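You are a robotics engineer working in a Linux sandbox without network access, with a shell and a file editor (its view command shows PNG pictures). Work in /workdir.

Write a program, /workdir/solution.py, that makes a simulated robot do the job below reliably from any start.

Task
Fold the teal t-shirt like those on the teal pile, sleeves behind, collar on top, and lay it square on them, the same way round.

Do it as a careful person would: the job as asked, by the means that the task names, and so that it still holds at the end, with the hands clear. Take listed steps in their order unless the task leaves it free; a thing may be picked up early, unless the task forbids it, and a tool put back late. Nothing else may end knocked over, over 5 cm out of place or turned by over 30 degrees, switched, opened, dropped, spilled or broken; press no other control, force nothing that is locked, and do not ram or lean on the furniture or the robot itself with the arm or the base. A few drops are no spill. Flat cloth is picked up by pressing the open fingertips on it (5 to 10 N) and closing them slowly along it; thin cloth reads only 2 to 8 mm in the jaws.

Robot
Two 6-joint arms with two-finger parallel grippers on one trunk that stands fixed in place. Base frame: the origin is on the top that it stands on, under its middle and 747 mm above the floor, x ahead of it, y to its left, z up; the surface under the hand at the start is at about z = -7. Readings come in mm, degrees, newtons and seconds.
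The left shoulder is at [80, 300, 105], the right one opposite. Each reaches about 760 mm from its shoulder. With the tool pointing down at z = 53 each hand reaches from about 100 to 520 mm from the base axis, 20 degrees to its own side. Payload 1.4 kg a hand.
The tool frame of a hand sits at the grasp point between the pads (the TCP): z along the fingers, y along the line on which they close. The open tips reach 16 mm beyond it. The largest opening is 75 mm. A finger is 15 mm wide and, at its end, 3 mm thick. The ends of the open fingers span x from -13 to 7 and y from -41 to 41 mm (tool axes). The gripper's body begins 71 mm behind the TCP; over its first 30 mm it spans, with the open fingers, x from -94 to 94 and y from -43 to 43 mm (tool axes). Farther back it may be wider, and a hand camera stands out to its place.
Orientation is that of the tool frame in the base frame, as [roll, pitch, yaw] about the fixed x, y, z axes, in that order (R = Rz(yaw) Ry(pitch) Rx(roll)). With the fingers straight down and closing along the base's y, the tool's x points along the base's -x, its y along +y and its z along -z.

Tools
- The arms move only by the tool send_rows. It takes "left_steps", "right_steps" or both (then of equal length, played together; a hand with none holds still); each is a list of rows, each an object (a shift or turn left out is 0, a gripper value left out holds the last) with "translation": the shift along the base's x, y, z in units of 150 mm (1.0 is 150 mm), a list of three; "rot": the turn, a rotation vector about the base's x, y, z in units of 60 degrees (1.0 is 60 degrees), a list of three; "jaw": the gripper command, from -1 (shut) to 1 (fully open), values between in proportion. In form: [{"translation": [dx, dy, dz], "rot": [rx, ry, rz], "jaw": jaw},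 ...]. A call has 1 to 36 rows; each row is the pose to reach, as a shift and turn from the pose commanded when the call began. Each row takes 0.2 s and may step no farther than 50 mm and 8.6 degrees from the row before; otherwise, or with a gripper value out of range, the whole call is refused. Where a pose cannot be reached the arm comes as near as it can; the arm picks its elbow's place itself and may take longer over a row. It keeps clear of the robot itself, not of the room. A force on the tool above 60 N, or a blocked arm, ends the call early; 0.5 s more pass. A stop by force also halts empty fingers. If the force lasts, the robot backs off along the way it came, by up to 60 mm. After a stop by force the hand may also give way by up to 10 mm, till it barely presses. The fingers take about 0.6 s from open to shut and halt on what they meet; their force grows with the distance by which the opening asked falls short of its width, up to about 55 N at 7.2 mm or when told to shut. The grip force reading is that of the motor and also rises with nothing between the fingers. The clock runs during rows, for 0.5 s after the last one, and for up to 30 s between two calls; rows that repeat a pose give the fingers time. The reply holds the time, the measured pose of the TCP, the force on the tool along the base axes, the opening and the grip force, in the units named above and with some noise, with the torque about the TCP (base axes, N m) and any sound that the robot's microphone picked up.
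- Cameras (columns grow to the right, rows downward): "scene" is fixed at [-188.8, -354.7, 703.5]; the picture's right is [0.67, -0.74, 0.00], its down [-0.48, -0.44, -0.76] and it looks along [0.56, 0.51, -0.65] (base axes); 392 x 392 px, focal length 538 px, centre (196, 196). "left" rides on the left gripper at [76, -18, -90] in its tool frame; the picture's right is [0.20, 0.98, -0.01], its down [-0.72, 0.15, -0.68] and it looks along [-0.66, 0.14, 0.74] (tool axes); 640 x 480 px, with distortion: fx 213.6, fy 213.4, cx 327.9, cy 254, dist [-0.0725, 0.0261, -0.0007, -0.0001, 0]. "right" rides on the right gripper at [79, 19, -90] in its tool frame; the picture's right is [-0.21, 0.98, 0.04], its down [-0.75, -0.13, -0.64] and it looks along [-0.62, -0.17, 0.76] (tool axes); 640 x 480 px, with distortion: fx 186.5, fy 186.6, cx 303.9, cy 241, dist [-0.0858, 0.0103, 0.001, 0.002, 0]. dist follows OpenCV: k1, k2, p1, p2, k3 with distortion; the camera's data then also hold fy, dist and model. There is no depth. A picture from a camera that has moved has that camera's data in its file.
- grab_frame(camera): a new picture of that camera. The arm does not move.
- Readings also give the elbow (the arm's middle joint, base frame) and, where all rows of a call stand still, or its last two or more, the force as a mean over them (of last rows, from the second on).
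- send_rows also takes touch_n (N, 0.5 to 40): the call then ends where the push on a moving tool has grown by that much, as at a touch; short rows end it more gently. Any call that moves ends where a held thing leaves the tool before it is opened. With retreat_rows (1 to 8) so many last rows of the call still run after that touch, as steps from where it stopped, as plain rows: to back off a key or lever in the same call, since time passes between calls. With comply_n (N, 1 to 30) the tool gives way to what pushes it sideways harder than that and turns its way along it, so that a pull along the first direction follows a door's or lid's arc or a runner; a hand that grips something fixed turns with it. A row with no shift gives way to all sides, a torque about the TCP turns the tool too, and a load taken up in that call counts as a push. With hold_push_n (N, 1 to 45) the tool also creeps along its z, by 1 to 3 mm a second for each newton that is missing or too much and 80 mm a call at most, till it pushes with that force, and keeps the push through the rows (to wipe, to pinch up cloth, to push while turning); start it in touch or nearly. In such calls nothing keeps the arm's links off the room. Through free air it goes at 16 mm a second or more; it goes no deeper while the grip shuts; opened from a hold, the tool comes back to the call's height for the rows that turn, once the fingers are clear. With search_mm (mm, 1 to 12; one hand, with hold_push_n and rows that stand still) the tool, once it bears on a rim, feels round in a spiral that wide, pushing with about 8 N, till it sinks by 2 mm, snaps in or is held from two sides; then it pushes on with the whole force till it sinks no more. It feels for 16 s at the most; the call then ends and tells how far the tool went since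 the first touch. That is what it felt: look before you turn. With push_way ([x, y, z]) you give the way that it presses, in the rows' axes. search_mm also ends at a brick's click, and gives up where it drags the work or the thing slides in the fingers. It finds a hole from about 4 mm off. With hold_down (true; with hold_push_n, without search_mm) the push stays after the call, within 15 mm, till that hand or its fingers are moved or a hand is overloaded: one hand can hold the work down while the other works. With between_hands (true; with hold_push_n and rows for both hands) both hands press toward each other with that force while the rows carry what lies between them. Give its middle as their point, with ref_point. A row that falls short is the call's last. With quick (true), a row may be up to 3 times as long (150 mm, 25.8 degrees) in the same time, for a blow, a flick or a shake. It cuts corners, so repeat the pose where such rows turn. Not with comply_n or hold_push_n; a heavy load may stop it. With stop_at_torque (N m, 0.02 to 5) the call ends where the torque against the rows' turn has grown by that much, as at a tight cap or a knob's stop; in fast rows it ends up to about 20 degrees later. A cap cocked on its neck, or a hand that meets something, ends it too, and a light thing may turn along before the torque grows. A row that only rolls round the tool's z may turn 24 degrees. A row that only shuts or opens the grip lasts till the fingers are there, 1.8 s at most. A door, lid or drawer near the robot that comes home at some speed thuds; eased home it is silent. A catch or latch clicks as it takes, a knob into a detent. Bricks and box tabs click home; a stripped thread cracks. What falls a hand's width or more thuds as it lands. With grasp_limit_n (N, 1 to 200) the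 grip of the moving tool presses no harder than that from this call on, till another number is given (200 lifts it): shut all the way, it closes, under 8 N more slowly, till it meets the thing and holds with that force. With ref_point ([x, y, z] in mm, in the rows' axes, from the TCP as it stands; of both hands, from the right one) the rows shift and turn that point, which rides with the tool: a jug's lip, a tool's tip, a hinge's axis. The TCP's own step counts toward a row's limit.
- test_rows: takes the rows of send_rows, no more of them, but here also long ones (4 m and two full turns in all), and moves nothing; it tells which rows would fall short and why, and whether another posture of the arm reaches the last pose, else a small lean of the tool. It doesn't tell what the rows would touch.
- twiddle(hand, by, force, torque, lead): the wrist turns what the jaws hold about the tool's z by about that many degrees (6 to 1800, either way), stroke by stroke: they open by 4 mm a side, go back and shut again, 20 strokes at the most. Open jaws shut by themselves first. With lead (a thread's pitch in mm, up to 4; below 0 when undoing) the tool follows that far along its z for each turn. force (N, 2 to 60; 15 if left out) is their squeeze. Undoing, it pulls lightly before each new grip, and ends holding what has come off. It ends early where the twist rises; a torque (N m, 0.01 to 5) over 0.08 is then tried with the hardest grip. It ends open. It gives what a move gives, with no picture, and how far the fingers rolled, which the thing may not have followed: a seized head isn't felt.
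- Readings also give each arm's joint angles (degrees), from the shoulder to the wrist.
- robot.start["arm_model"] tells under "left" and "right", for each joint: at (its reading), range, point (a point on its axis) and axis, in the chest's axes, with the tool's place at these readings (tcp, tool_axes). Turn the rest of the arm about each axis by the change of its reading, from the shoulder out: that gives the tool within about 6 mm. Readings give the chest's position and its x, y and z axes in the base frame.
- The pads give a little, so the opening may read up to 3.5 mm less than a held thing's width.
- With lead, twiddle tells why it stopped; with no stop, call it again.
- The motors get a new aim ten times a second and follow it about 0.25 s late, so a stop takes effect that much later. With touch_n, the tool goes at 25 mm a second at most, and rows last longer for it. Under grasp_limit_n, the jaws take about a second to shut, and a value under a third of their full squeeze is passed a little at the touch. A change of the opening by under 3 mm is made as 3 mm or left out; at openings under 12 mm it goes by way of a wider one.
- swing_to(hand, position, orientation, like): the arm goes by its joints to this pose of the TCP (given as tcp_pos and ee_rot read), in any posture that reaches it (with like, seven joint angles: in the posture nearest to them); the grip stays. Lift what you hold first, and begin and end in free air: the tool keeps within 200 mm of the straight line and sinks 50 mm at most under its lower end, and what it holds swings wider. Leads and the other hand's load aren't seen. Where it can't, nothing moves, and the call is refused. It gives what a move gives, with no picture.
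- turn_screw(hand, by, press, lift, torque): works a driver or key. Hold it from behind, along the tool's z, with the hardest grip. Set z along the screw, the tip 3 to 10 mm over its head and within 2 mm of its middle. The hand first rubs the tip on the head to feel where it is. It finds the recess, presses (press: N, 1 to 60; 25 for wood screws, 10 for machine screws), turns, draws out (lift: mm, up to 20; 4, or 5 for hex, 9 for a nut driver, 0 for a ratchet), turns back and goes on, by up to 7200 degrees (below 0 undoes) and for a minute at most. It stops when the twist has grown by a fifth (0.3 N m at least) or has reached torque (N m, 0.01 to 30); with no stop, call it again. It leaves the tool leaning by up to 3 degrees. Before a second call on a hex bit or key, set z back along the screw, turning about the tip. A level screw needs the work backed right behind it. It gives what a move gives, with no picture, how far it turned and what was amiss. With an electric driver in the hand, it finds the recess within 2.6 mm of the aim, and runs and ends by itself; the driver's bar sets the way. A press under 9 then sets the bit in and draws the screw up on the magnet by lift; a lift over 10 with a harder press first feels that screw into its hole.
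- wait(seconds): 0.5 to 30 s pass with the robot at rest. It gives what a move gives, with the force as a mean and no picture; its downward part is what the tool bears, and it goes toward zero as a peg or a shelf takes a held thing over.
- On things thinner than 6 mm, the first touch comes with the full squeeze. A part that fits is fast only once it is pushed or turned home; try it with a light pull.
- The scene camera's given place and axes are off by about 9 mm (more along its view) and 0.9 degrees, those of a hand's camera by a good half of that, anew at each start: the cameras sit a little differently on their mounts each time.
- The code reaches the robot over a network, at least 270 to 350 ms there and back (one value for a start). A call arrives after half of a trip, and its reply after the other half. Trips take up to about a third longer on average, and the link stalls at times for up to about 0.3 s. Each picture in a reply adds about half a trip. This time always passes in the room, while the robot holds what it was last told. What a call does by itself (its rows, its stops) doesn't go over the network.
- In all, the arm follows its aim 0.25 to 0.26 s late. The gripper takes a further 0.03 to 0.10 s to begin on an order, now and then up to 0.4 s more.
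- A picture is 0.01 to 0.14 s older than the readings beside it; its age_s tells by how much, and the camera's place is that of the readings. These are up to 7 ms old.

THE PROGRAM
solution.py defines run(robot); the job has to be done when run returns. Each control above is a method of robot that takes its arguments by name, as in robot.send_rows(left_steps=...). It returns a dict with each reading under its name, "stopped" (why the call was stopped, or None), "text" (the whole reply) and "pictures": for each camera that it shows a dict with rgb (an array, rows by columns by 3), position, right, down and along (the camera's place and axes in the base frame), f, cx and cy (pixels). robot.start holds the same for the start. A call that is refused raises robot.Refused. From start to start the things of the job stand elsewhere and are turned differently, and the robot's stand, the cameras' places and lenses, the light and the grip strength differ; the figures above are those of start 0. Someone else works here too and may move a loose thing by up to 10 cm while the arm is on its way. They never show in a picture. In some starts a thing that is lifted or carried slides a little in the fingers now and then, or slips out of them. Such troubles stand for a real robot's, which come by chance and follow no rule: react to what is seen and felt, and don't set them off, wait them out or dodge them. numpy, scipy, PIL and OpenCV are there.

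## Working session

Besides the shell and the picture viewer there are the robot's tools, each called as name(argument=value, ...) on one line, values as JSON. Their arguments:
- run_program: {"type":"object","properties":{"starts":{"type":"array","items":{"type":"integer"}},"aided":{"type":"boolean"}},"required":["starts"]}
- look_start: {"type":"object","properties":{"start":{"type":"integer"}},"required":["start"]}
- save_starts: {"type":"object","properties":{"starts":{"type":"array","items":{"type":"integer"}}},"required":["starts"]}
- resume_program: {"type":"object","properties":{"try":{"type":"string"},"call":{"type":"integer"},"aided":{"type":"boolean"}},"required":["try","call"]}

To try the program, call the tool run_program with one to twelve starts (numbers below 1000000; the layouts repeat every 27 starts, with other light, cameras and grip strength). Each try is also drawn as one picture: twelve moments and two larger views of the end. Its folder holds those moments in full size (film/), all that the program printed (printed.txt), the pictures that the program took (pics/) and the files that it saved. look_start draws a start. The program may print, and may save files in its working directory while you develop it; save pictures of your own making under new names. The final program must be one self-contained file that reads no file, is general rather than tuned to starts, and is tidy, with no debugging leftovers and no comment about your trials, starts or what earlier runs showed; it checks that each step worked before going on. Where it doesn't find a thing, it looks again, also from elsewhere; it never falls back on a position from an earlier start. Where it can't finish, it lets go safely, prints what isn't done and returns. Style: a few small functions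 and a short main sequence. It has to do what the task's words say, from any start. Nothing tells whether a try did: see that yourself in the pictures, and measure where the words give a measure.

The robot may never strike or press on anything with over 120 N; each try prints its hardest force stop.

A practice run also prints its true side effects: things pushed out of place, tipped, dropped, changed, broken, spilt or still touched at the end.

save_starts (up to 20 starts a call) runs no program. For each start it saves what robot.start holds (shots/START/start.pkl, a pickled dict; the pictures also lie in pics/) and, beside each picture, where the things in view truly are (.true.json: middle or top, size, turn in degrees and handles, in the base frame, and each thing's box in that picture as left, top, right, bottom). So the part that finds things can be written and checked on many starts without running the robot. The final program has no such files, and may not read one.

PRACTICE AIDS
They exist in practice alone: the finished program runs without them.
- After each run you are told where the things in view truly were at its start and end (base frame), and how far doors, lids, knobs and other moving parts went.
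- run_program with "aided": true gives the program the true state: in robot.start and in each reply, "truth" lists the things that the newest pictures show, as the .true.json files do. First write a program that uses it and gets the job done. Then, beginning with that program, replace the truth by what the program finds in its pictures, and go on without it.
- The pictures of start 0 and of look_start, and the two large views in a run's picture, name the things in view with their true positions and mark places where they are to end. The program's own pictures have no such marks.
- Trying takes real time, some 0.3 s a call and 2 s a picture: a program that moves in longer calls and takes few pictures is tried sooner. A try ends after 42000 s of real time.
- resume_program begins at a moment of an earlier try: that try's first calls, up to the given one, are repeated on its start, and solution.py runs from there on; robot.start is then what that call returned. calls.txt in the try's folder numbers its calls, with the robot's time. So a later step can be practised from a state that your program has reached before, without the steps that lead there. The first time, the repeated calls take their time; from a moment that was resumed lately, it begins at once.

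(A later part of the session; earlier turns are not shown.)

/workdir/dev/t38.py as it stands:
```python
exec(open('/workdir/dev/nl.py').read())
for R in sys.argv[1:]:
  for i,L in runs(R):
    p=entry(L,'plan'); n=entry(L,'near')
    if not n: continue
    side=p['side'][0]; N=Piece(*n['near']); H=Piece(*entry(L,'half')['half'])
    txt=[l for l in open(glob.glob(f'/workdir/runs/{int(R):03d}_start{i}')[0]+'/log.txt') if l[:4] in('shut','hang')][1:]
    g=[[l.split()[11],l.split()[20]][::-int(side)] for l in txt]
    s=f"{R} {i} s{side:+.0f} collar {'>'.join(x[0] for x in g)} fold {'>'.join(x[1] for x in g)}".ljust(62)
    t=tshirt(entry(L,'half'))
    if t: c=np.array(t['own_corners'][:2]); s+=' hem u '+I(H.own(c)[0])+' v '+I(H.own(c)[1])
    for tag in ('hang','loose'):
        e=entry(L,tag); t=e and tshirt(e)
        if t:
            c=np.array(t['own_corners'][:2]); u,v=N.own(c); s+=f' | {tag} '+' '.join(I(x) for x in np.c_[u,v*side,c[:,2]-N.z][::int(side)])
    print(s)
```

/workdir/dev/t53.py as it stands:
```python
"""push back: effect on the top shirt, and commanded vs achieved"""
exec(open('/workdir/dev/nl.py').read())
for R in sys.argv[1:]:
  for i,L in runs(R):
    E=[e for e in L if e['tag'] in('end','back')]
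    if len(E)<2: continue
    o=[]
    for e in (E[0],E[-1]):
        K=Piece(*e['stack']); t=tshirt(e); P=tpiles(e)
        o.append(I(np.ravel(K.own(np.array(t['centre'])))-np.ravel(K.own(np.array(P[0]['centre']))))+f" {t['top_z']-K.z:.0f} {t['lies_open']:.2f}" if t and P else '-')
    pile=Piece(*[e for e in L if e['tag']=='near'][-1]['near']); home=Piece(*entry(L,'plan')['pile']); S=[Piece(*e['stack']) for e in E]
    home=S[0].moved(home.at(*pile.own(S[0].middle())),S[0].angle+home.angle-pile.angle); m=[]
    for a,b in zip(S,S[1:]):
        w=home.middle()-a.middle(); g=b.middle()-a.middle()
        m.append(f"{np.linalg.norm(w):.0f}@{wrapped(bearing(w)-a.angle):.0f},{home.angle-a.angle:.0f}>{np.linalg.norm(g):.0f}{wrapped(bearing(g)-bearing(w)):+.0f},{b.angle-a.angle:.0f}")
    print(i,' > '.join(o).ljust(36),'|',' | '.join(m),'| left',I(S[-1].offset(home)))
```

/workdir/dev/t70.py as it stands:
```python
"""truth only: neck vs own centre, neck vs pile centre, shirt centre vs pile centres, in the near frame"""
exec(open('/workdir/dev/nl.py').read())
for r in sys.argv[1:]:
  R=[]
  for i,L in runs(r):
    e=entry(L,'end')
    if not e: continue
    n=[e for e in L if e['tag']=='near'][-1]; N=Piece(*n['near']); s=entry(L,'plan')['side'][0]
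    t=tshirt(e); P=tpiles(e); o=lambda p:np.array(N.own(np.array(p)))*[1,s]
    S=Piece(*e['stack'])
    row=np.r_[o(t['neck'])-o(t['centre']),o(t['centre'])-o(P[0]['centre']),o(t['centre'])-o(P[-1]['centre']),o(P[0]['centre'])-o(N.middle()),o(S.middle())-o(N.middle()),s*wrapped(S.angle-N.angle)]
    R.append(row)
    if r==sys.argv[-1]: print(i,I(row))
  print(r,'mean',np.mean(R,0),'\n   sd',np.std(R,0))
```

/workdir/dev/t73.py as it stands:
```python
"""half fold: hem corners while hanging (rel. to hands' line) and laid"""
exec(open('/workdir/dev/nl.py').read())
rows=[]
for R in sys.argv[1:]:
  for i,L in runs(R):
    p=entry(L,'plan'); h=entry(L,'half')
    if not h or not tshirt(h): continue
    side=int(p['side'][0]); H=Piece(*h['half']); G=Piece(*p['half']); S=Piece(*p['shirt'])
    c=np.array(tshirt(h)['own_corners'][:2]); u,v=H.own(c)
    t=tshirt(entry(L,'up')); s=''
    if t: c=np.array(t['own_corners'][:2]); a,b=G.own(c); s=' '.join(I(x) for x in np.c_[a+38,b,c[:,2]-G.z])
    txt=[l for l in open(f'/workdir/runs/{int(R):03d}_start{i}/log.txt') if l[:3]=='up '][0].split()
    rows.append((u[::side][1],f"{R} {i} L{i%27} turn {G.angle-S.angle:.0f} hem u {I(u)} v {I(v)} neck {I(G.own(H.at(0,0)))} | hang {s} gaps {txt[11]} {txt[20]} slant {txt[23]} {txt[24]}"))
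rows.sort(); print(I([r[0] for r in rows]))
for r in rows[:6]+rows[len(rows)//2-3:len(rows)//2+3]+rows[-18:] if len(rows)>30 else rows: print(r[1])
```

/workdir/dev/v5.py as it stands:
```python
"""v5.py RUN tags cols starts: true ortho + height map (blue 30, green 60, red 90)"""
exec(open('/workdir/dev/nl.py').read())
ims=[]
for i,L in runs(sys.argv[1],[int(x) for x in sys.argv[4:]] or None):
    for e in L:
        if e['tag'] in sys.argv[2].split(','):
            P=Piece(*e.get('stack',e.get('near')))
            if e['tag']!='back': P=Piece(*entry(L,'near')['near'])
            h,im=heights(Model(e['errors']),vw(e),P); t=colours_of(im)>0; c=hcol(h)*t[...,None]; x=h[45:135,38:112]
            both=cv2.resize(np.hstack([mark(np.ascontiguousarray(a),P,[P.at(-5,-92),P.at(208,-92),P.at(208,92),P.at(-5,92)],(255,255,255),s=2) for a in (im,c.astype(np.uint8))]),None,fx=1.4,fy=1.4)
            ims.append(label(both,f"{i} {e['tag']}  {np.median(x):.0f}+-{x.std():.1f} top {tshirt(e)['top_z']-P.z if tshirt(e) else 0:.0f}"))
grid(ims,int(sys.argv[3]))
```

run_program(starts=[2975,2989,2986,2976,2984,3011,2992,2995,2985,2979,2972,2971], aided=true)

```text
start 2975: the program ran to its end; ended at 279 s after 121 calls; force stops 0; side effects: none; picture: runs/044_start2975/film.png
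truly, at the start (base frame, mm): teal t-shirt middle [296.0, 12.0, 1.0], its own corners (two of the hem, then the upper outer ends) [[388.0, -260.0, 0.0], [364.0, 16.0, 14.0], [365.0, 281.0, -1.0], [59.0, -120.0, 0.0]], the middle of its top edge [142.0, 134.0, 0.0], 96% lying open; folded teal t-shirt middle [593.0, 213.0, 28.0]; folded teal t-shirt middle [593.0, 205.0, 8.0]
truly, at the end (base frame, mm): teal t-shirt middle [601.0, 206.0, 38.0], its own corners (two of the hem, then the upper outer ends) [[506.0, 264.0, 33.0], [540.0, 249.0, 30.0], [546.0, 179.0, 27.0], [607.0, 268.0, 37.0]], the middle of its top edge [522.0, 288.0, 36.0], 27% lying open; folded teal t-shirt middle [598.0, 208.0, 20.0]; folded teal t-shirt middle [601.0, 200.0, 5.0]

start 2989: the program ran to its end; ended at 292 s after 120 calls; force stops 0; side effects: none; picture: runs/044_start2989/film.png
truly, at the start (base frame, mm): teal t-shirt middle [327.0, -19.0, 0.0], its own corners (two of the hem, then the upper outer ends) [[558.0, -187.0, 0.0], [560.0, 146.0, 0.0], [214.0, 234.0, 1.0], [211.0, -270.0, 1.0]], the middle of its top edge [125.0, -18.0, 0.0], 100% lying open; folded teal t-shirt middle [375.0, 420.0, 28.0]; folded teal t-shirt middle [372.0, 412.0, 8.0]
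truly, at the end (base frame, mm): teal t-shirt middle [382.0, 416.0, 39.0], its own corners (two of the hem, then the upper outer ends) [[311.0, 502.0, 35.0], [343.0, 488.0, 31.0], [330.0, 417.0, 29.0], [414.0, 465.0, 37.0]], the middle of its top edge [322.0, 514.0, 39.0], 29% lying open; folded teal t-shirt middle [376.0, 420.0, 21.0]; folded teal t-shirt middle [373.0, 416.0, 6.0]

start 2986: the program ran to its end; ended at 229 s after 100 calls; force stops 0; side effects: none; picture: runs/044_start2986/film.png
truly, at the start (base frame, mm): teal t-shirt middle [482.0, -331.0, -4.0], its own corners (two of the hem, then the upper outer ends) [[746.0, -223.0, -5.0], [464.0, -47.0, -4.0], [208.0, -294.0, -3.0], [635.0, -562.0, -4.0]], the middle of its top edge [375.0, -503.0, -5.0], 100% lying open; folded teal t-shirt middle [253.0, 39.0, 23.0]; folded teal t-shirt middle [261.0, 41.0, 3.0]
truly, at the end (base frame, mm): teal t-shirt middle [256.0, 51.0, 33.0], its own corners (two of the hem, then the upper outer ends) [[183.0, -17.0, 23.0], [194.0, -41.0, 29.0], [295.0, 0.0, 30.0], [227.0, 92.0, 22.0]], the middle of its top edge [206.0, -43.0, 38.0], 25% lying open; folded teal t-shirt middle [250.0, 41.0, 15.0]; folded teal t-shirt middle [259.0, 42.0, 1.0]

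start 2976: the program ran to its end; ended at 313 s after 133 calls; force stops 0; side effects: none; picture: runs/044_start2976/film.png
truly, at the start (base frame, mm): teal t-shirt middle [316.0, 39.0, -6.0], its own corners (two of the hem, then the upper outer ends) [[586.0, -54.0, -6.0], [490.0, 265.0, -6.0], [134.0, 248.0, -5.0], [279.0, -235.0, -5.0]], the middle of its top edge [122.0, -19.0, -6.0], 100% lying open; folded teal t-shirt middle [367.0, 472.0, 22.0]; folded teal t-shirt middle [374.0, 467.0, 2.0]
truly, at the end (base frame, mm): teal t-shirt middle [371.0, 472.0, 33.0], its own corners (two of the hem, then the upper outer ends) [[278.0, 479.0, 21.0], [257.0, 485.0, 19.0], [372.0, 416.0, 32.0], [347.0, 485.0, 22.0]], the middle of its top edge [267.0, 469.0, 28.0], 27% lying open; folded teal t-shirt middle [378.0, 476.0, 14.0]; folded teal t-shirt middle [387.0, 473.0, 0.0]

start 2984: the program ran to its end; ended at 316 s after 134 calls; force stops 0; side effects: none; picture: runs/044_start2984/film.png
truly, at the start (base frame, mm): teal t-shirt middle [357.0, 45.0, -5.0], its own corners (two of the hem, then the upper outer ends) [[615.0, -77.0, -6.0], [555.0, 251.0, -5.0], [199.0, 272.0, -5.0], [291.0, -224.0, -5.0]], the middle of its top edge [158.0, 8.0, -6.0], 100% lying open; folded teal t-shirt middle [386.0, 462.0, 23.0]; folded teal t-shirt middle [394.0, 459.0, 3.0]
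truly, at the end (base frame, mm): teal t-shirt middle [410.0, 478.0, 35.0], its own corners (two of the hem, then the upper outer ends) [[341.0, 487.0, 23.0], [309.0, 446.0, 28.0], [411.0, 426.0, 31.0], [369.0, 496.0, 28.0]], the middle of its top edge [304.0, 437.0, 35.0], 27% lying open; folded teal t-shirt middle [395.0, 473.0, 15.0]; folded teal t-shirt middle [403.0, 471.0, 0.0]

start 3011: the program ran to its end; ended at 346 s after 147 calls; force stops 1, the hardest at 60 N; side effects: none; picture: runs/044_start3011/film.png
truly, at the start (base frame, mm): teal t-shirt middle [357.0, 45.0, -5.0], its own corners (two of the hem, then the upper outer ends) [[615.0, -77.0, -6.0], [555.0, 251.0, -5.0], [199.0, 272.0, -5.0], [291.0, -224.0, -5.0]], the middle of its top edge [158.0, 8.0, -6.0], 100% lying open; folded teal t-shirt middle [386.0, 462.0, 23.0]; folded teal t-shirt middle [394.0, 459.0, 3.0]
truly, at the end (base frame, mm): teal t-shirt middle [383.0, 450.0, 32.0], its own corners (two of the hem, then the upper outer ends) [[305.0, 401.0, 28.0], [288.0, 437.0, 25.0], [367.0, 395.0, 35.0], [344.0, 468.0, 22.0]], the middle of its top edge [277.0, 415.0, 32.0], 29% lying open; folded teal t-shirt middle [376.0, 453.0, 15.0]; folded teal t-shirt middle [384.0, 452.0, 0.0]

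start 2992: the program ran to its end; ended at 347 s after 146 calls; force stops 0; side effects: none; picture: runs/044_start2992/film.png
truly, at the start (base frame, mm): teal t-shirt middle [317.0, 49.0, -5.0], its own corners (two of the hem, then the upper outer ends) [[575.0, -73.0, -5.0], [515.0, 254.0, -5.0], [159.0, 277.0, -4.0], [249.0, -219.0, -4.0]], the middle of its top edge [117.0, 13.0, -5.0], 100% lying open; folded teal t-shirt middle [326.0, 431.0, 23.0]; folded teal t-shirt middle [332.0, 425.0, 3.0]
truly, at the end (base frame, mm): teal t-shirt middle [323.0, 426.0, 34.0], its own corners (two of the hem, then the upper outer ends) [[232.0, 429.0, 26.0], [232.0, 442.0, 24.0], [316.0, 371.0, 31.0], [286.0, 455.0, 24.0]], the middle of its top edge [217.0, 428.0, 30.0], 26% lying open; folded teal t-shirt middle [327.0, 430.0, 16.0]; folded teal t-shirt middle [334.0, 427.0, 0.0]

start 2995: the program ran to its end; ended at 292 s after 121 calls; force stops 0; side effects: none; picture: runs/044_start2995/film.png
truly, at the start (base frame, mm): teal t-shirt middle [303.0, 36.0, -3.0], its own corners (two of the hem, then the upper outer ends) [[555.0, -98.0, -4.0], [453.0, 133.0, 5.0], [160.0, 274.0, -4.0], [222.0, -226.0, -4.0]], the middle of its top edge [103.0, 13.0, -4.0], 100% lying open; folded teal t-shirt middle [366.0, 373.0, 24.0]; folded teal t-shirt middle [374.0, 369.0, 4.0]
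truly, at the end (base frame, mm): teal t-shirt middle [352.0, 359.0, 34.0], its own corners (two of the hem, then the upper outer ends) [[263.0, 348.0, 27.0], [252.0, 360.0, 25.0], [359.0, 297.0, 34.0], [313.0, 398.0, 23.0]], the middle of its top edge [249.0, 329.0, 35.0], 27% lying open; folded teal t-shirt middle [347.0, 363.0, 16.0]; folded teal t-shirt middle [356.0, 363.0, 1.0]

start 2985: the program ran to its end; ended at 283 s after 120 calls; force stops 0; side effects: none; picture: runs/044_start2985/film.png
truly, at the start (base frame, mm): teal t-shirt middle [299.0, -16.0, -5.0], its own corners (two of the hem, then the upper outer ends) [[546.0, -158.0, -5.0], [512.0, 173.0, -5.0], [159.0, 223.0, -4.0], [211.0, -279.0, -4.0]], the middle of its top edge [97.0, -37.0, -5.0], 100% lying open; folded teal t-shirt middle [392.0, 394.0, 23.0]; folded teal t-shirt middle [400.0, 391.0, 3.0]
truly, at the end (base frame, mm): teal t-shirt middle [370.0, 389.0, 33.0], its own corners (two of the hem, then the upper outer ends) [[282.0, 388.0, 24.0], [241.0, 379.0, 20.0], [382.0, 329.0, 33.0], [338.0, 424.0, 22.0]], the middle of its top edge [267.0, 358.0, 34.0], 27% lying open; folded teal t-shirt middle [369.0, 392.0, 15.0]; folded teal t-shirt middle [377.0, 389.0, 0.0]

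start 2979: the program ran to its end; ended at 285 s after 124 calls; force stops 0; side effects: none; picture: runs/044_start2979/film.png
truly, at the start (base frame, mm): teal t-shirt middle [392.0, -12.0, -2.0], its own corners (two of the hem, then the upper outer ends) [[638.0, -156.0, -2.0], [607.0, 175.0, -2.0], [254.0, 229.0, -1.0], [301.0, -273.0, -1.0]], the middle of its top edge [190.0, -30.0, -2.0], 100% lying open; folded teal t-shirt middle [357.0, 432.0, 26.0]; folded teal t-shirt middle [366.0, 433.0, 6.0]
truly, at the end (base frame, mm): teal t-shirt middle [350.0, 433.0, 36.0], its own corners (two of the hem, then the upper outer ends) [[294.0, 377.0, 26.0], [272.0, 359.0, 36.0], [387.0, 386.0, 34.0], [291.0, 439.0, 28.0]], the middle of its top edge [283.0, 341.0, 39.0], 27% lying open; folded teal t-shirt middle [341.0, 425.0, 18.0]; folded teal t-shirt middle [349.0, 429.0, 3.0]

start 2972: the program ran to its end; ended at 329 s after 136 calls; force stops 0; side effects: none; picture: runs/044_start2972/film.png
truly, at the start (base frame, mm): teal t-shirt middle [339.0, -9.0, -6.0], its own corners (two of the hem, then the upper outer ends) [[562.0, -186.0, -6.0], [579.0, 146.0, -6.0], [237.0, 249.0, -5.0], [212.0, -255.0, -5.0]], the middle of its top edge [137.0, 1.0, -6.0], 100% lying open; folded teal t-shirt middle [423.0, 336.0, 22.0]; folded teal t-shirt middle [429.0, 329.0, 2.0]
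truly, at the end (base frame, mm): teal t-shirt middle [434.0, 335.0, 33.0], its own corners (two of the hem, then the upper outer ends) [[334.0, 330.0, 26.0], [335.0, 328.0, 32.0], [412.0, 276.0, 32.0], [400.0, 370.0, 21.0]], the middle of its top edge [324.0, 338.0, 38.0], 26% lying open; folded teal t-shirt middle [433.0, 335.0, 14.0]; folded teal t-shirt middle [440.0, 331.0, -1.0]

start 2971: the program ran to its end; ended at 294 s after 123 calls; force stops 0; side effects: none; picture: runs/044_start2971/film.png
truly, at the start (base frame, mm): teal t-shirt middle [304.0, -23.0, 1.0], its own corners (two of the hem, then the upper outer ends) [[544.0, -177.0, 1.0], [527.0, 156.0, 1.0], [177.0, 223.0, 1.0], [203.0, -280.0, 1.0]], the middle of its top edge [102.0, -33.0, 1.0], 100% lying open; folded teal t-shirt middle [391.0, 409.0, 29.0]; folded teal t-shirt middle [396.0, 403.0, 9.0]
truly, at the end (base frame, mm): teal t-shirt middle [382.0, 401.0, 40.0], its own corners (two of the hem, then the upper outer ends) [[316.0, 411.0, 32.0], [291.0, 437.0, 39.0], [349.0, 350.0, 40.0], [361.0, 432.0, 28.0]], the middle of its top edge [267.0, 399.0, 38.0], 27% lying open; folded teal t-shirt middle [370.0, 408.0, 21.0]; folded teal t-shirt middle [377.0, 403.0, 6.0]
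```

```bash
cd /workdir/dev && export OMP_NUM_THREADS=1 && python t73.py 44 && python t38.py 44 && python t70.py 44 | tail -14 && python t53.py 44; grep '!!' ../runs/044*/log.txt | cut -c1-260; cat ../runs/044*/printed.txt; tail -6 ../runs/044_start3011/log.txt | cut -c1-200; timeout 400 python v5.py 44 end 3
```

```text
(-17,-8,-8,-4,-1,2,2,9,10,17,23,30)
44 2985 L15 turn 36 hem u (32,-17) v (-167,131) neck (11,-3) | hang (47,-172,56) (5,136,20) gaps 2.9 3.5 slant -29.7 47.0
44 2984 L14 turn 31 hem u (9,-8) v (-173,147) neck (14,3) | hang (21,-174,47) (1,148,33) gaps 3.5 3.1 slant -33.5 47.1
44 2975 L5 turn -5 hem u (-8,6) v (-147,149) neck (17,12) | hang (15,-159,42) (8,140,41) gaps 3.6 3.8 slant 24.1 -16.7
44 2976 L6 turn 25 hem u (38,-4) v (-161,144) neck (6,-2) | hang (48,-172,53) (25,130,23) gaps 3.8 2.8 slant -29.2 44.5
44 2989 L19 turn -42 hem u (-1,3) v (-150,158) neck (13,21) | hang (37,-144,42) (27,152,46) gaps 3.4 3.4 slant 24.8 -25.9
44 2972 L2 turn 44 hem u (-6,2) v (-154,172) neck (4,-6) | hang (13,-162,38) (14,162,36) gaps 3.3 4.4 slant -31.0 48.4
44 2992 L22 turn 32 hem u (15,2) v (-181,147) neck (9,-8) | hang (17,-184,46) (9,137,24) gaps 2.9 3.7 slant -34.4 47.3
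44 2986 L16 turn -2 hem u (-7,9) v (-166,126) neck (16,21) | hang (46,-144,16) (26,127,16) gaps 3.8 2.8 slant -34.1 38.2
44 2979 L9 turn 37 hem u (21,10) v (-168,155) neck (4,-10) | hang (43,-166,54) (10,148,34) gaps 3.0 2.8 slant -33.4 48.3
44 3011 L14 turn 31 hem u (33,17) v (-151,146) neck (2,-7) | hang (25,-168,46) (16,143,34) gaps 3.4 3.9 slant -33.5 47.7
44 2995 L25 turn 35 hem u (50,23) v (-155,133) neck (5,-1) | hang (50,-171,49) (41,122,42) gaps 3.8 3.8 slant -30.9 46.5
44 2971 L1 turn 39 hem u (5,30) v (-153,129) neck (3,-5) | hang (43,-160,55) (16,143,37) gaps 3.4 3.4 slant -28.8 50.6
44 2971 s+1 collar 4.3>4.3>4.0 fold 6.3>6.3>5.2                hem u (5,30) v (-153,129) | hang (18,133,114) (35,102,322) | loose (49,15,39) (27,43,47)
44 2972 s+1 collar 4.1>4.8>4.4 fold 4.4>4.4>4.1                hem u (-6,2) v (-154,172) | hang (-2,121,121) (13,119,278) | loose (4,13,38) (-0,11,42)
44 2975 s-1 collar 6.3>4.7 fold 6.8>6.1                        hem u (-8,6) v (-147,149) | hang (31,124,97) (8,103,289) | loose (28,18,37) (-7,31,41)
44 2976 s+1 collar 4.9>4.2 fold 3.8>3.5                        hem u (38,-4) v (-161,144) | hang (-0,138,110) (-2,113,299) | loose (2,18,33) (-17,31,35)
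44 2979 s+1 collar 4.4>4.6>4.1 fold 4.6>4.6>3.9                hem u (21,10) v (-168,155) | hang (20,114,104) (22,110,303) | loose (39,22,35) (12,30,47)
44 2984 s+1 collar 9.0>3.9 fold 5.9>4.7                        hem u (9,-8) v (-173,147) | hang (53,170,111) (9,125,282) | loose (58,34,39) (11,12,38)
44 2985 s+1 collar 5.0>4.5 fold 6.2>4.2                        hem u (32,-17) v (-167,131) | hang (17,126,95) (2,124,297) | loose (18,31,38) (-21,36,33)
44 2986 s+1 collar 6.2>4.5 fold 4.5>4.0                        hem u (-7,9) v (-166,126) | hang (11,134,86) (9,133,284) | loose (15,30,37) (1,10,40)
44 2989 s-1 collar 4.6>4.2 fold 4.5>3.8                        hem u (-1,3) v (-150,158) | hang (23,103,112) (3,91,295) | loose (26,-5,42) (-2,17,42)
44 2992 s+1 collar 5.3>4.8 fold 4.8>4.2                        hem u (15,2) v (-181,147) | hang (6,126,104) (14,112,290) | loose (10,9,38) (-3,27,39)
44 2995 s+1 collar 6.5>5.3 fold 4.6>4.2                        hem u (50,23) v (-155,133) | hang (19,117,107) (26,106,313) | loose (19,15,35) (13,31,36)
44 3011 s+1 collar 4.2>5.0>4.5 fold 6.7>6.7>5.9                hem u (33,17) v (-151,146) | hang (31,145,115) (36,111,295) | loose (18,-15,35) (14,27,39)
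2971 (-114,5,12,-8,6,-3,-1,9,4,7,1)
2972 (-108,11,2,1,-7,5,-4,5,-4,7,-5)
2975 (-113,-0,3,2,-6,-1,-7,2,-6,-8,-3)
2976 (-105,11,-5,-1,-13,3,-4,0,-8,8,-4)
2979 (-113,6,12,-2,4,3,0,5,2,2,-3)
2984 (-114,-2,16,-1,9,3,-5,1,5,3,-0)
2985 (-107,1,1,-3,-7,3,-3,6,-2,-1,0)
2986 (-106,-9,12,0,6,7,-6,4,9,1,2)
2989 (-113,14,6,-4,2,-9,-3,-8,-5,-3,-5)
2992 (-107,13,-4,-4,-11,-1,1,-0,-5,9,-4)
2995 (-106,8,4,-6,-5,-3,-3,-3,-1,-0,-2)
3011 (-111,11,6,-5,-2,-2,-3,3,2,5,1)
44 mean [-109.8    5.6    5.3   -2.6   -2.1    0.4   -3.     2.    -0.7    2.5   -1.7] 
   sd [3.3 6.6 6.3 2.9 6.9 4.3 2.2 4.3 4.9 4.9 2.4]
2971 (12,-8) 60 0.28 > (11,-8) 60 0.27    | 227@13,-88>228+5,-73 | left (22,15)
2972 (2,2) 58 0.27 > (1,0) 60 0.26        | 166@13,-82>190+12,-62 | 44@-41,-20>54+9,-11 | left (12,9)
2975 (2,-2) 61 0.28 > (4,1) 63 0.27       | 246@62,11>252-1,14 | left (7,3)
2976 (-5,-2) 66 0.27 > (-7,-3) 66 0.27    | 317@20,-79>302+8,-63 | 45@17,-15>56-5,-12 | left (11,3)
2979 (12,-1) 57 0.27 > (12,-3) 58 0.27    | 260@25,-32>259+4,-23 | left (19,8)
2984 (16,-1) 65 0.27 > (16,-1) 66 0.27    | 284@5,-56>241+4,-64 | 45@50,8>65-1,5 | left (20,2)
2985 (0,-3) 61 0.27 > (0,-3) 61 0.27      | 219@17,-63>225+5,-65 | left (22,2)
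2989 (6,3) 62 0.29 > (6,3) 62 0.29        | 238@143,-10>237-0,-6 | left (1,4)
2992 (-3,-5) 65 0.27 > (-4,-4) 65 0.26    | 265@17,-88>293+13,-59 | 70@-31,-29>84+13,-11 | 22@-141,-18>21+6,-9 | left (3,9)
2995 (4,-6) 56 0.27 > (4,-5) 56 0.27      | 201@22,-65>199+6,-61 | left (23,4)
3011 (6,-5) 54 0.29 > (5,-6) 55 0.29      | 278@11,-49>1+119,0 | 279@11,-49>269+2,-50 | left (15,1)
../runs/044_start3011/log.txt:!!STOP 272.7 stopped in row 11 (left hand): the force on the tool passed its limit at 60 N (the readings are from after the stop); the commanded pose is now the measured one
laid 2373 214.4 | l (311,298,46) err (2,0,3) Fz 0.7 gap 4.5 | r (264,151,46) err (1,-1,6) Fz 2.8 gap 4.2 | slant 32.7 33.5 roll (42,-7)
loose 2538 218.2 | l (268,312,126) err (-0,1,-4) Fz -3.0 gap 27.4 | r (221,165,127) err (2,4,2) Fz -4.2 gap 27.4 | slant 34.7 19.4 roll (29,-2)
end 3004 stack (330,89,-5,73,1,215,184,52) sure (97)
!!STOP 272.7 stopped in row 11 (left hand): the force on the tool passed its limit at 60 N (the readings are from after the stop); the commanded pose is now the measured one
back 3129 stack (329,89,-5,73,1,215,184,57) sure (97)
back 3389 stack (280,418,-5,23,1,215,184,46) sure (97)
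```

View /workdir/dev/m.png

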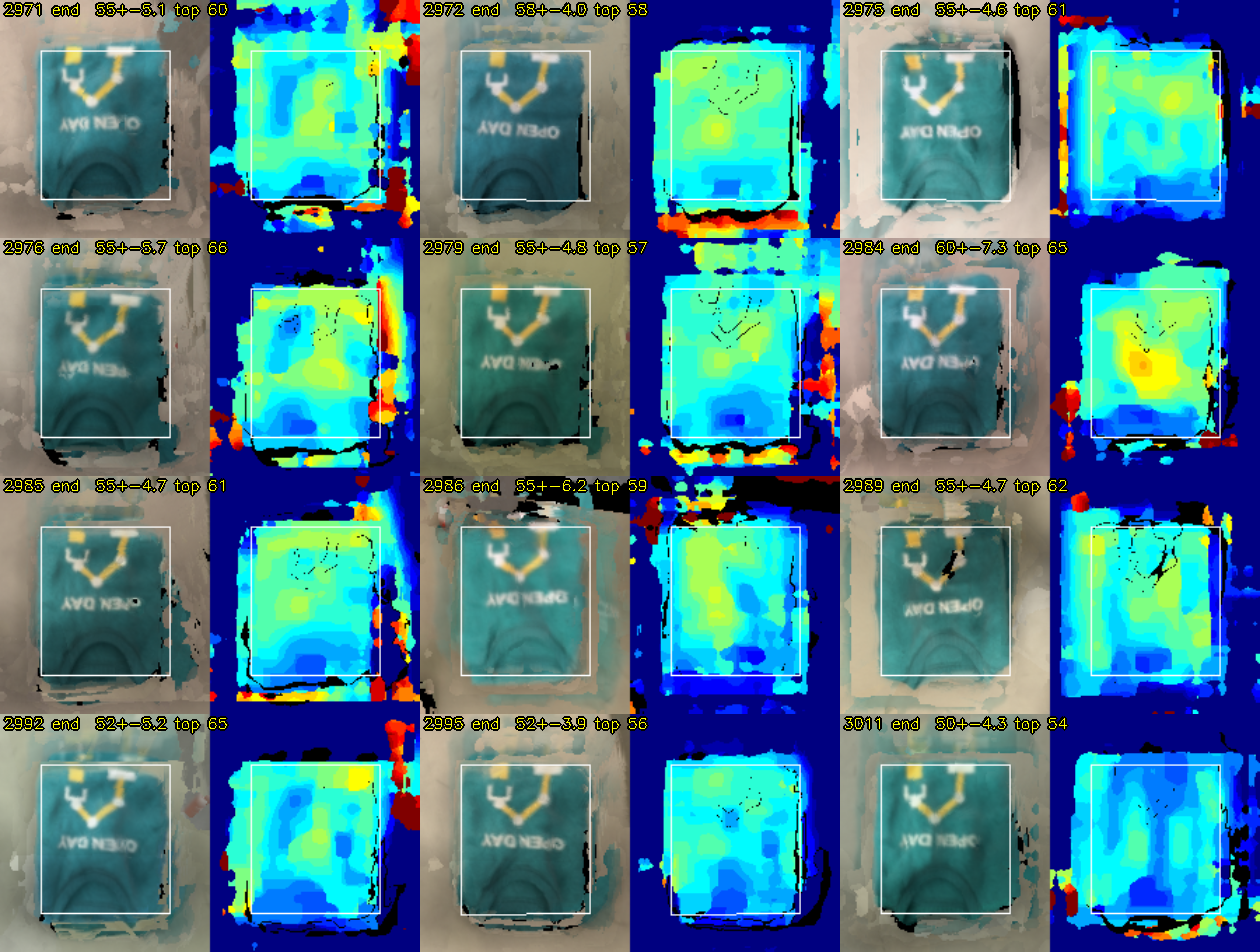

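```bash
cd /workdir; wc -l dev/a1.py dev/a2.py dev/a3.py; cat dev/a1.py
```

```text
  296 dev/a1.py
  287 dev/a2.py
  301 dev/a3.py
  884 total
"""Fold the teal t-shirt like those on the pile and lay it square on them (mm, degrees, newtons)."""
import re
from collections import namedtuple
from contextlib import suppress
from itertools import islice, product

import cv2
import numpy as np
from scipy import ndimage
from scipy.optimize import least_squares, minimize
from scipy.spatial.transform import Rotation

# ---------------------------------------------------------------- the arms

HANDS = ('left', 'right')
SIDE = {'left': 1, 'right': -1}
UP = np.array([0.0, 0.0, 1.0])
TIP = 14.0                                                  # from the TCP to where the fingers touch
LOWEST = np.tile([-143, -82, 38, -82, 20, -112], 2)         # joint ranges, less a margin
HIGHEST = np.tile([168, 112, 156, 82, 160, 112], 2)
PLAY = np.tile([0.3, 0.85, 1.0, 1.0, 1.05, 1.15], 2)        # how far friction holds each joint back
GAIN = np.tile([80, 80, 80, 10, 10, 10.0], 2)               # joint stiffness, N m a radian
LINKS = [(2, [20, 0, 105]), (1, [0, 0, 264]), (1, [-60, 0, 245]),       # each joint's axis and the link after it
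         (1, [0, 0, 73.9]), (0, [0, 0, 0]), (2, [44, 0, 166.3])]
HULL = [(1, [0, 0, 20], [10, 0, 232], 46), (2, [-46, -30, 23], [-46, 30, 23], 57),      # link, from, to, radius
        (2, [-55, 0, 24], [-64, 0, 253], 42), (3, [19, 0, -7], [-58, 0, 69], 42),
        (5, [0, 0, 0], [-20, 0, 100], 37), (5, [34, 0, 52], [130, 17, 66], 18), (5, [29, 0, 98], [30, 0, 160], 35)]
RADII = np.repeat([radius for *_, radius in HULL], 5)
STAND = np.vstack([np.linspace(a, b, 8) for a, b in [                   # balls round the mast and the arms' feet
    ([-25, 0, 0, 78], [-20, 0, 130, 32]), ([-20, 0, 130, 28], [-100, 0, 480, 40]),
    ([65, 210, 20, 35], [65, 390, 20, 35]), ([65, -210, 20, 35], [65, -390, 20, 35]),
    ([60, 300, 0, 50], [75, 290, 110, 55]), ([60, -300, 0, 50], [75, -290, 110, 55])]])
HOME = np.array([-25, 10, 97, 80, 33, 58.0])                # out of the way, camera looking down
# A place for a point so far ahead on the tool's axis, the line along which the jaws close, the tool's tilt about
# that line, and the length of cloth that stands out of the jaws and is to stay in place however the hand leans.
Goal = namedtuple('Goal', 'place line tilt trail ahead', defaults=[0, 0, TIP])


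class Trouble(Exception):
    """A step did not work."""


def unit(v):
    return v / np.linalg.norm(v, axis=-1, keepdims=True)


def heading(degrees, rise=0):
    a, b = np.radians([degrees, rise])
    return np.array([np.cos(a) * np.cos(b), np.sin(a) * np.cos(b), np.sin(b)])


def bearing(way):
    return np.degrees(np.arctan2(way[1], way[0]))


def wrapped(degrees):
    return (degrees + 180) % 360 - 180


def turned(vectors):
    return Rotation.from_rotvec(vectors, degrees=True).as_matrix()


def foot(hand):
    return np.array([60.0, 300.0 * SIDE[hand], 0.0])


def joints(hands):
    return np.repeat([hand in hands for hand in HANDS], 6)


def lifted(goals, mm):
    return {hand: goal._replace(place=goal.place + mm * UP) for hand, goal in goals.items()}


def blend(a, b, part):
    a = a._replace(line=a.line * np.sign(a.line @ b.line), tilt=b.tilt)
    place, line, tilt, trail, _ = (start + part * (end - start) for start, end in zip(a, b))
    return Goal(place, unit(line), tilt, trail)


def apart(a, b):
    return np.sqrt(abs((a * a).sum(-1)[..., None] + (b * b).sum(-1)[..., None, :] - 2 * a @ np.swapaxes(b, -1, -2)))


def crowding(balls):
    """By how much each ball is too near the other arm, the robot's stand, its own upper arm or the table."""
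    room = [(apart(balls['left'], balls['right']) - RADII).min(-1) - RADII]
    for b in balls.values():
        room += [(apart(b[:, 5:], STAND[:, :3]) - STAND[:, 3]).min(-1) - RADII[5:],
                 apart(b[:, 25:], b[:, :5]).min(-1) - RADII[0] - RADII[25:], b[:, :30, 2] - RADII[:30] + 25]
    return np.maximum(35 - np.hstack(room), 0)


def shortfall(tcp, axes, place, line, tilt, trail, ahead):
    """How far rows of tool poses are from a goal; how the jaws slant counts most near the table."""
    across, (x, y, z) = unit(np.cross(line, UP)), axes.transpose(2, 0, 1)
    askew = np.c_[np.arctan2(y @ across, -x @ across), z @ across - tilt]
    return [tcp + ahead * z + trail * np.cross(y - line, across) - place,
            4 * (z - np.cross(line, across) - tilt * across),
            (9 if ahead == TIP else 3) * np.arctan(3 * askew),
            np.interp(place[2] + ahead, (85, 165), (40, 2)) * (y - line)[:, 2:]]


class Model:
    """The arms' geometry. Each has errors: of its six joints, its foot's place, its camera's place and turn."""

    def __init__(self, errors=np.zeros((2, 15)), pile=np.zeros((1, 3))):
        self.errors, self.pile = dict(zip(HANDS, errors)), pile

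    def minding(self, pile):
        return Model(self.errors.values(), np.array([pile.at(*spot) for spot in product((30, 105, 180), (-60, 0, 60))]))

    def chain(self, hand, Q):
        """A hand's TCP and tool axes, and the balls that wrap its arm, at a posture or at rows of postures."""
        s, error = -SIDE[hand], self.errors[hand]
        angles = (Q[..., joints([hand])] + error[:6] - [0, 0, 0, 0, 90, 0]) * [s, 1, 1, 1, s, s]
        place, axes, links = foot(hand) + error[6:9], np.eye(3), []
        for (axis, link), angle in zip(LINKS, np.moveaxis(angles, -1, 0)):
            axes = axes @ turned(np.multiply.outer(angle, np.eye(3)[axis]))
            links.append((place[..., None, :], np.swapaxes(axes * [1, s, 1], -1, -2)))
            place = place + axes @ link
        balls = [links[k][0] + np.linspace(a, b, 5) @ links[k][1] for k, a, b, _ in HULL]
        return place, axes, np.concatenate(balls, -2)

    def tip(self, hand, Q):
        tcp, axes, _ = self.chain(hand, Q)
        return tcp + TIP * axes[..., 2]

    def goal(self, hand, Q):
        return Goal(self.tip(hand, Q), self.chain(hand, Q)[1][:, 1])

    def misfit(self, Q, goals, before):
        """Residuals of rows of both arms' joint angles: goals missed, ranges passed and things come too near."""
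        parts, balls = [0.01 * (Q - before), 2 * (Q - np.clip(Q, LOWEST, HIGHEST))], {}
        ends = [goal.place for goal in goals.values()]
        cloth = np.vstack([np.linspace(ends[0], ends[-1], 6) - drop * UP for drop in (0, 50, 100, 150)])
        for hand in HANDS:
            tcp, axes, balls[hand] = self.chain(hand, Q)
            if hand in goals:
                parts += shortfall(tcp, axes, *goals[hand])
                parts += [0.3 * np.maximum(RADII[10:30] + room - apart(balls[hand][:, 10:30], points).min(-1), 0)
                          for points, room in ((cloth, 55), (self.pile, 60))]
        return np.hstack(parts + [np.interp(crowding(balls), (0, 17, 200), (0, 5, 200))])

    def posture(self, goals, before, rounds=12):
        """Joint angles of both arms, near those before and with no wrist flipped, that meet the goals; their cost."""
        goals = {hand: goal if self.chain(hand, before)[1][:, 0] @ np.cross(UP, goal.line) > 0 else
                 goal._replace(line=-goal.line, tilt=-goal.tilt) for hand, goal in goals.items()}
        Q, free = before, np.eye(12)[joints(goals)]
        for _ in range(rounds):
            r = self.misfit(np.vstack([Q, Q + 0.05 * free]), goals, before)
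            J = (r[1:] - r[0]) / 0.05
            steps = [np.linalg.solve(J @ J.T + damp * np.eye(len(J)), -J @ r[0]) for damp in (0.003, 0.03, 0.3, 3, 30)]
            steps = np.vstack(steps + [0.3 * steps[0], 0.3 * steps[2], 0 * steps[0]])
            trials = Q + steps / np.maximum(abs(steps).max(1, keepdims=True) / 25, 1) @ free
            costs = (self.misfit(trials, goals, before) ** 2).sum(1)
            Q = trials[costs.argmin()]
            if costs[-1] - costs.min() < 0.02:
                break
        return Q, costs.min()

    def best_posture(self, stations):
        """The posture at the first of the stations from which the arms get through all of them best, and the cost."""
        options = []
        for rolls in product(*[rolls_for(hand, goal) for hand, goal in stations[0].items()]):
            way = [self.posture(stations[0], first_guess(stations[0], rolls), 60)]
            for goals in stations[1:]:
                way.append(self.posture(goals, way[-1][0], 30))
            options.append((way[0][0], sum(cost for _, cost in way)))
        return min(options, key=lambda option: option[1])


def rolls_for(hand, goal):
    """The wrist rolls that about give the goal's line."""
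    roll = SIDE[hand] * (bearing(goal.line) - bearing(goal.place - foot(hand)) - 90) % 180
    return [0.8 * option for option in (roll, roll - 180) if abs(option) < 150]


def first_guess(goals, rolls):
    guess = {hand: HOME for hand in HANDS}
    for (hand, goal), roll in zip(goals.items(), rolls):
        way = goal.place - foot(hand)
        far = np.hypot(*way[:2]) / 500
        guess[hand] = [-SIDE[hand] * bearing(way), 70 * far - 30, 150 - 80 * far, 55, 90, roll]
    return np.hstack([guess[hand] for hand in HANDS])


def strides(a, b, mm, degrees):
    """Into how many rows the way between two postures has to be cut."""
    need = 1
    for hand in HANDS:
        tcp, axes, _ = Model().chain(hand, np.linspace(a, b, 7))
        turns = Rotation.from_matrix(axes[1:] @ axes[:-1].transpose(0, 2, 1)).magnitude()
        need = max(need, 6 * np.linalg.norm(np.diff(tcp, axis=0), axis=1).max() / mm,
                   6 * np.degrees(turns.max()) / degrees)
    return int(np.ceil(need))


def as_steps(start, rows):
    """The arguments of send_rows for rows of twelve joint angles and two openings, short of half a turn."""
    steps, count = {}, len(rows)
    for hand, openings in zip(HANDS, rows[:, 12:].T):
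        tcp, axes, _ = Model().chain(hand, np.vstack([start, rows[:, :12]]))
        turns = Rotation.from_matrix(axes[1:] @ axes[0].T).as_rotvec(degrees=True)
        count = min(count, np.cumprod(np.linalg.norm(turns, axis=1) < 165).sum())
        steps[hand] = [{'translation': shift.tolist(), 'rot': turn.tolist(), 'jaw': min(jaw / 37.5 - 1, 1)}
                       for shift, turn, jaw in zip((tcp[1:] - tcp[0]) / 150, turns / 60, openings.tolist())]
    return {hand + '_steps': steps[hand][:count] for hand in HANDS}


class Arms:
    """Queues joint paths for both arms and plays them, making up for friction and sag."""

    def __init__(self, robot):
        self.robot, self.reading, self.model, self.queue = robot, robot.start, Model(), []
        self.jaws = {hand: self.gap(hand) for hand in HANDS}
        self.push = dict.fromkeys(HANDS, 0)
        self.aim, self.sent, self.slack = self.angles(), self.angles(), np.zeros(12)

    def angles(self):
        return np.hstack([np.delete(self.reading[hand + '_joint angles'], 2) for hand in HANDS])

    def gap(self, hand):
        return self.reading[hand + '_finger_gap']

    def lean(self):
        """The joint offsets that make the fingertips press down as hard as asked."""
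        probes = self.aim + np.vstack([np.zeros(12), 0.1 * np.eye(12)])
        work = sum(self.model.tip(hand, probes)[:, 2] * newtons for hand, newtons in self.push.items()) / 1000
        return -np.degrees((work[1:] - work[0]) / np.radians(0.1) / GAIN)

    def step(self, Q, pace=40):
        for aim in np.linspace(self.aim, Q, strides(self.aim, Q, pace, 7) + 1)[1:]:
            self.slack = np.clip(self.slack + np.clip(2 * (aim - self.aim), -1, 1), -PLAY, PLAY)
            self.aim = aim
            order = np.clip(aim + self.slack + self.lean(), LOWEST - 2.5, HIGHEST + 2.5)
            self.queue.append(np.r_[order, [self.jaws[hand] for hand in HANDS]])

    def grip(self, hands, opening):
        self.jaws.update(dict.fromkeys(hands, opening))
        self.step(self.aim)

    def press(self, hands, newtons):
        self.push.update(dict.fromkeys(hands, newtons))
        self.step(self.aim)

    def ease(self):
        self.push = dict.fromkeys(HANDS, 0)

    def travel(self, Q):
        """To a posture through free air: straight, arm after arm or with the arms swung apart, as is safest."""
        def risk(stops):
            way = np.vstack([np.linspace(a, b, 20)[1:] for a, b in zip([self.aim] + stops, stops)])
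            balls = {hand: self.model.chain(hand, way)[2] for hand in HANDS}
            lowest = min(self.model.tip(hand, way)[:, 2].min() for hand in HANDS)
            return crowding(balls).max(0).sum() + 3 * max(95 - lowest, 0) + 3 * len(stops)

        swing = np.tile([25, 0, 0, 0, 0, 0], 2)
        routes = [[Q], [self.aim - swing, Q - swing, Q]]
        routes += [[np.where(joints([hand]), Q, self.aim), Q] for hand in HANDS]
        for stop in min(routes, key=risk):
            self.step(stop)

    def follow(self, stations, pace=25, here=None):
        """The fingertips go straight from station to station, so many mm a row."""
        here = here or {hand: self.model.goal(hand, self.aim) for hand in HANDS}
        for goals in stations:
            count = int(max(np.linalg.norm(goals[hand].place - here[hand].place) for hand in goals) / pace) + 1
            for part in np.arange(1, count + 1) / count:
                between = {hand: blend(here[hand], goal, part) for hand, goal in goals.items()}
                self.step(self.model.posture(between, self.aim)[0], 1.3 * pace)
            here = goals

    def go(self, rest=0):
        """Plays the queue, then so many rows at rest. A row that falls short is passed over."""
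        orders, self.queue = self.queue + self.queue[-1:] * rest, []
        while orders:
            cuts = [np.linspace(np.r_[a[:12], b[12:]], b, strides(a[:12], b[:12], 48, 8.3) + 1)[1:]
                    for a, b in zip([self.sent] + orders, orders)]
            rows = np.vstack(cuts)
            steps = as_steps(self.sent, rows[:36])
            self.reading, done = self.robot.send_rows(**steps), len(steps['left_steps'])
            self.sent = rows[done - 1, :12]
            if self.reading['stopped']:
                self.aim = self.sent = self.angles()
                raise Trouble('a move was stopped: ' + self.reading['stopped'])
            short = re.search(r'out of reach.*?row (\d+)', self.reading['text'])
            if short:
                self.sent, done = self.angles() + self.slack + self.lean(), max(int(short[1]), len(cuts[0]))
            orders = list(rows[done:])

    def settle(self, rest=1):
        """Comes to rest and takes what the arms then lack into account from here on."""
        self.go(rest)
        self.sent = self.angles() + self.slack
```

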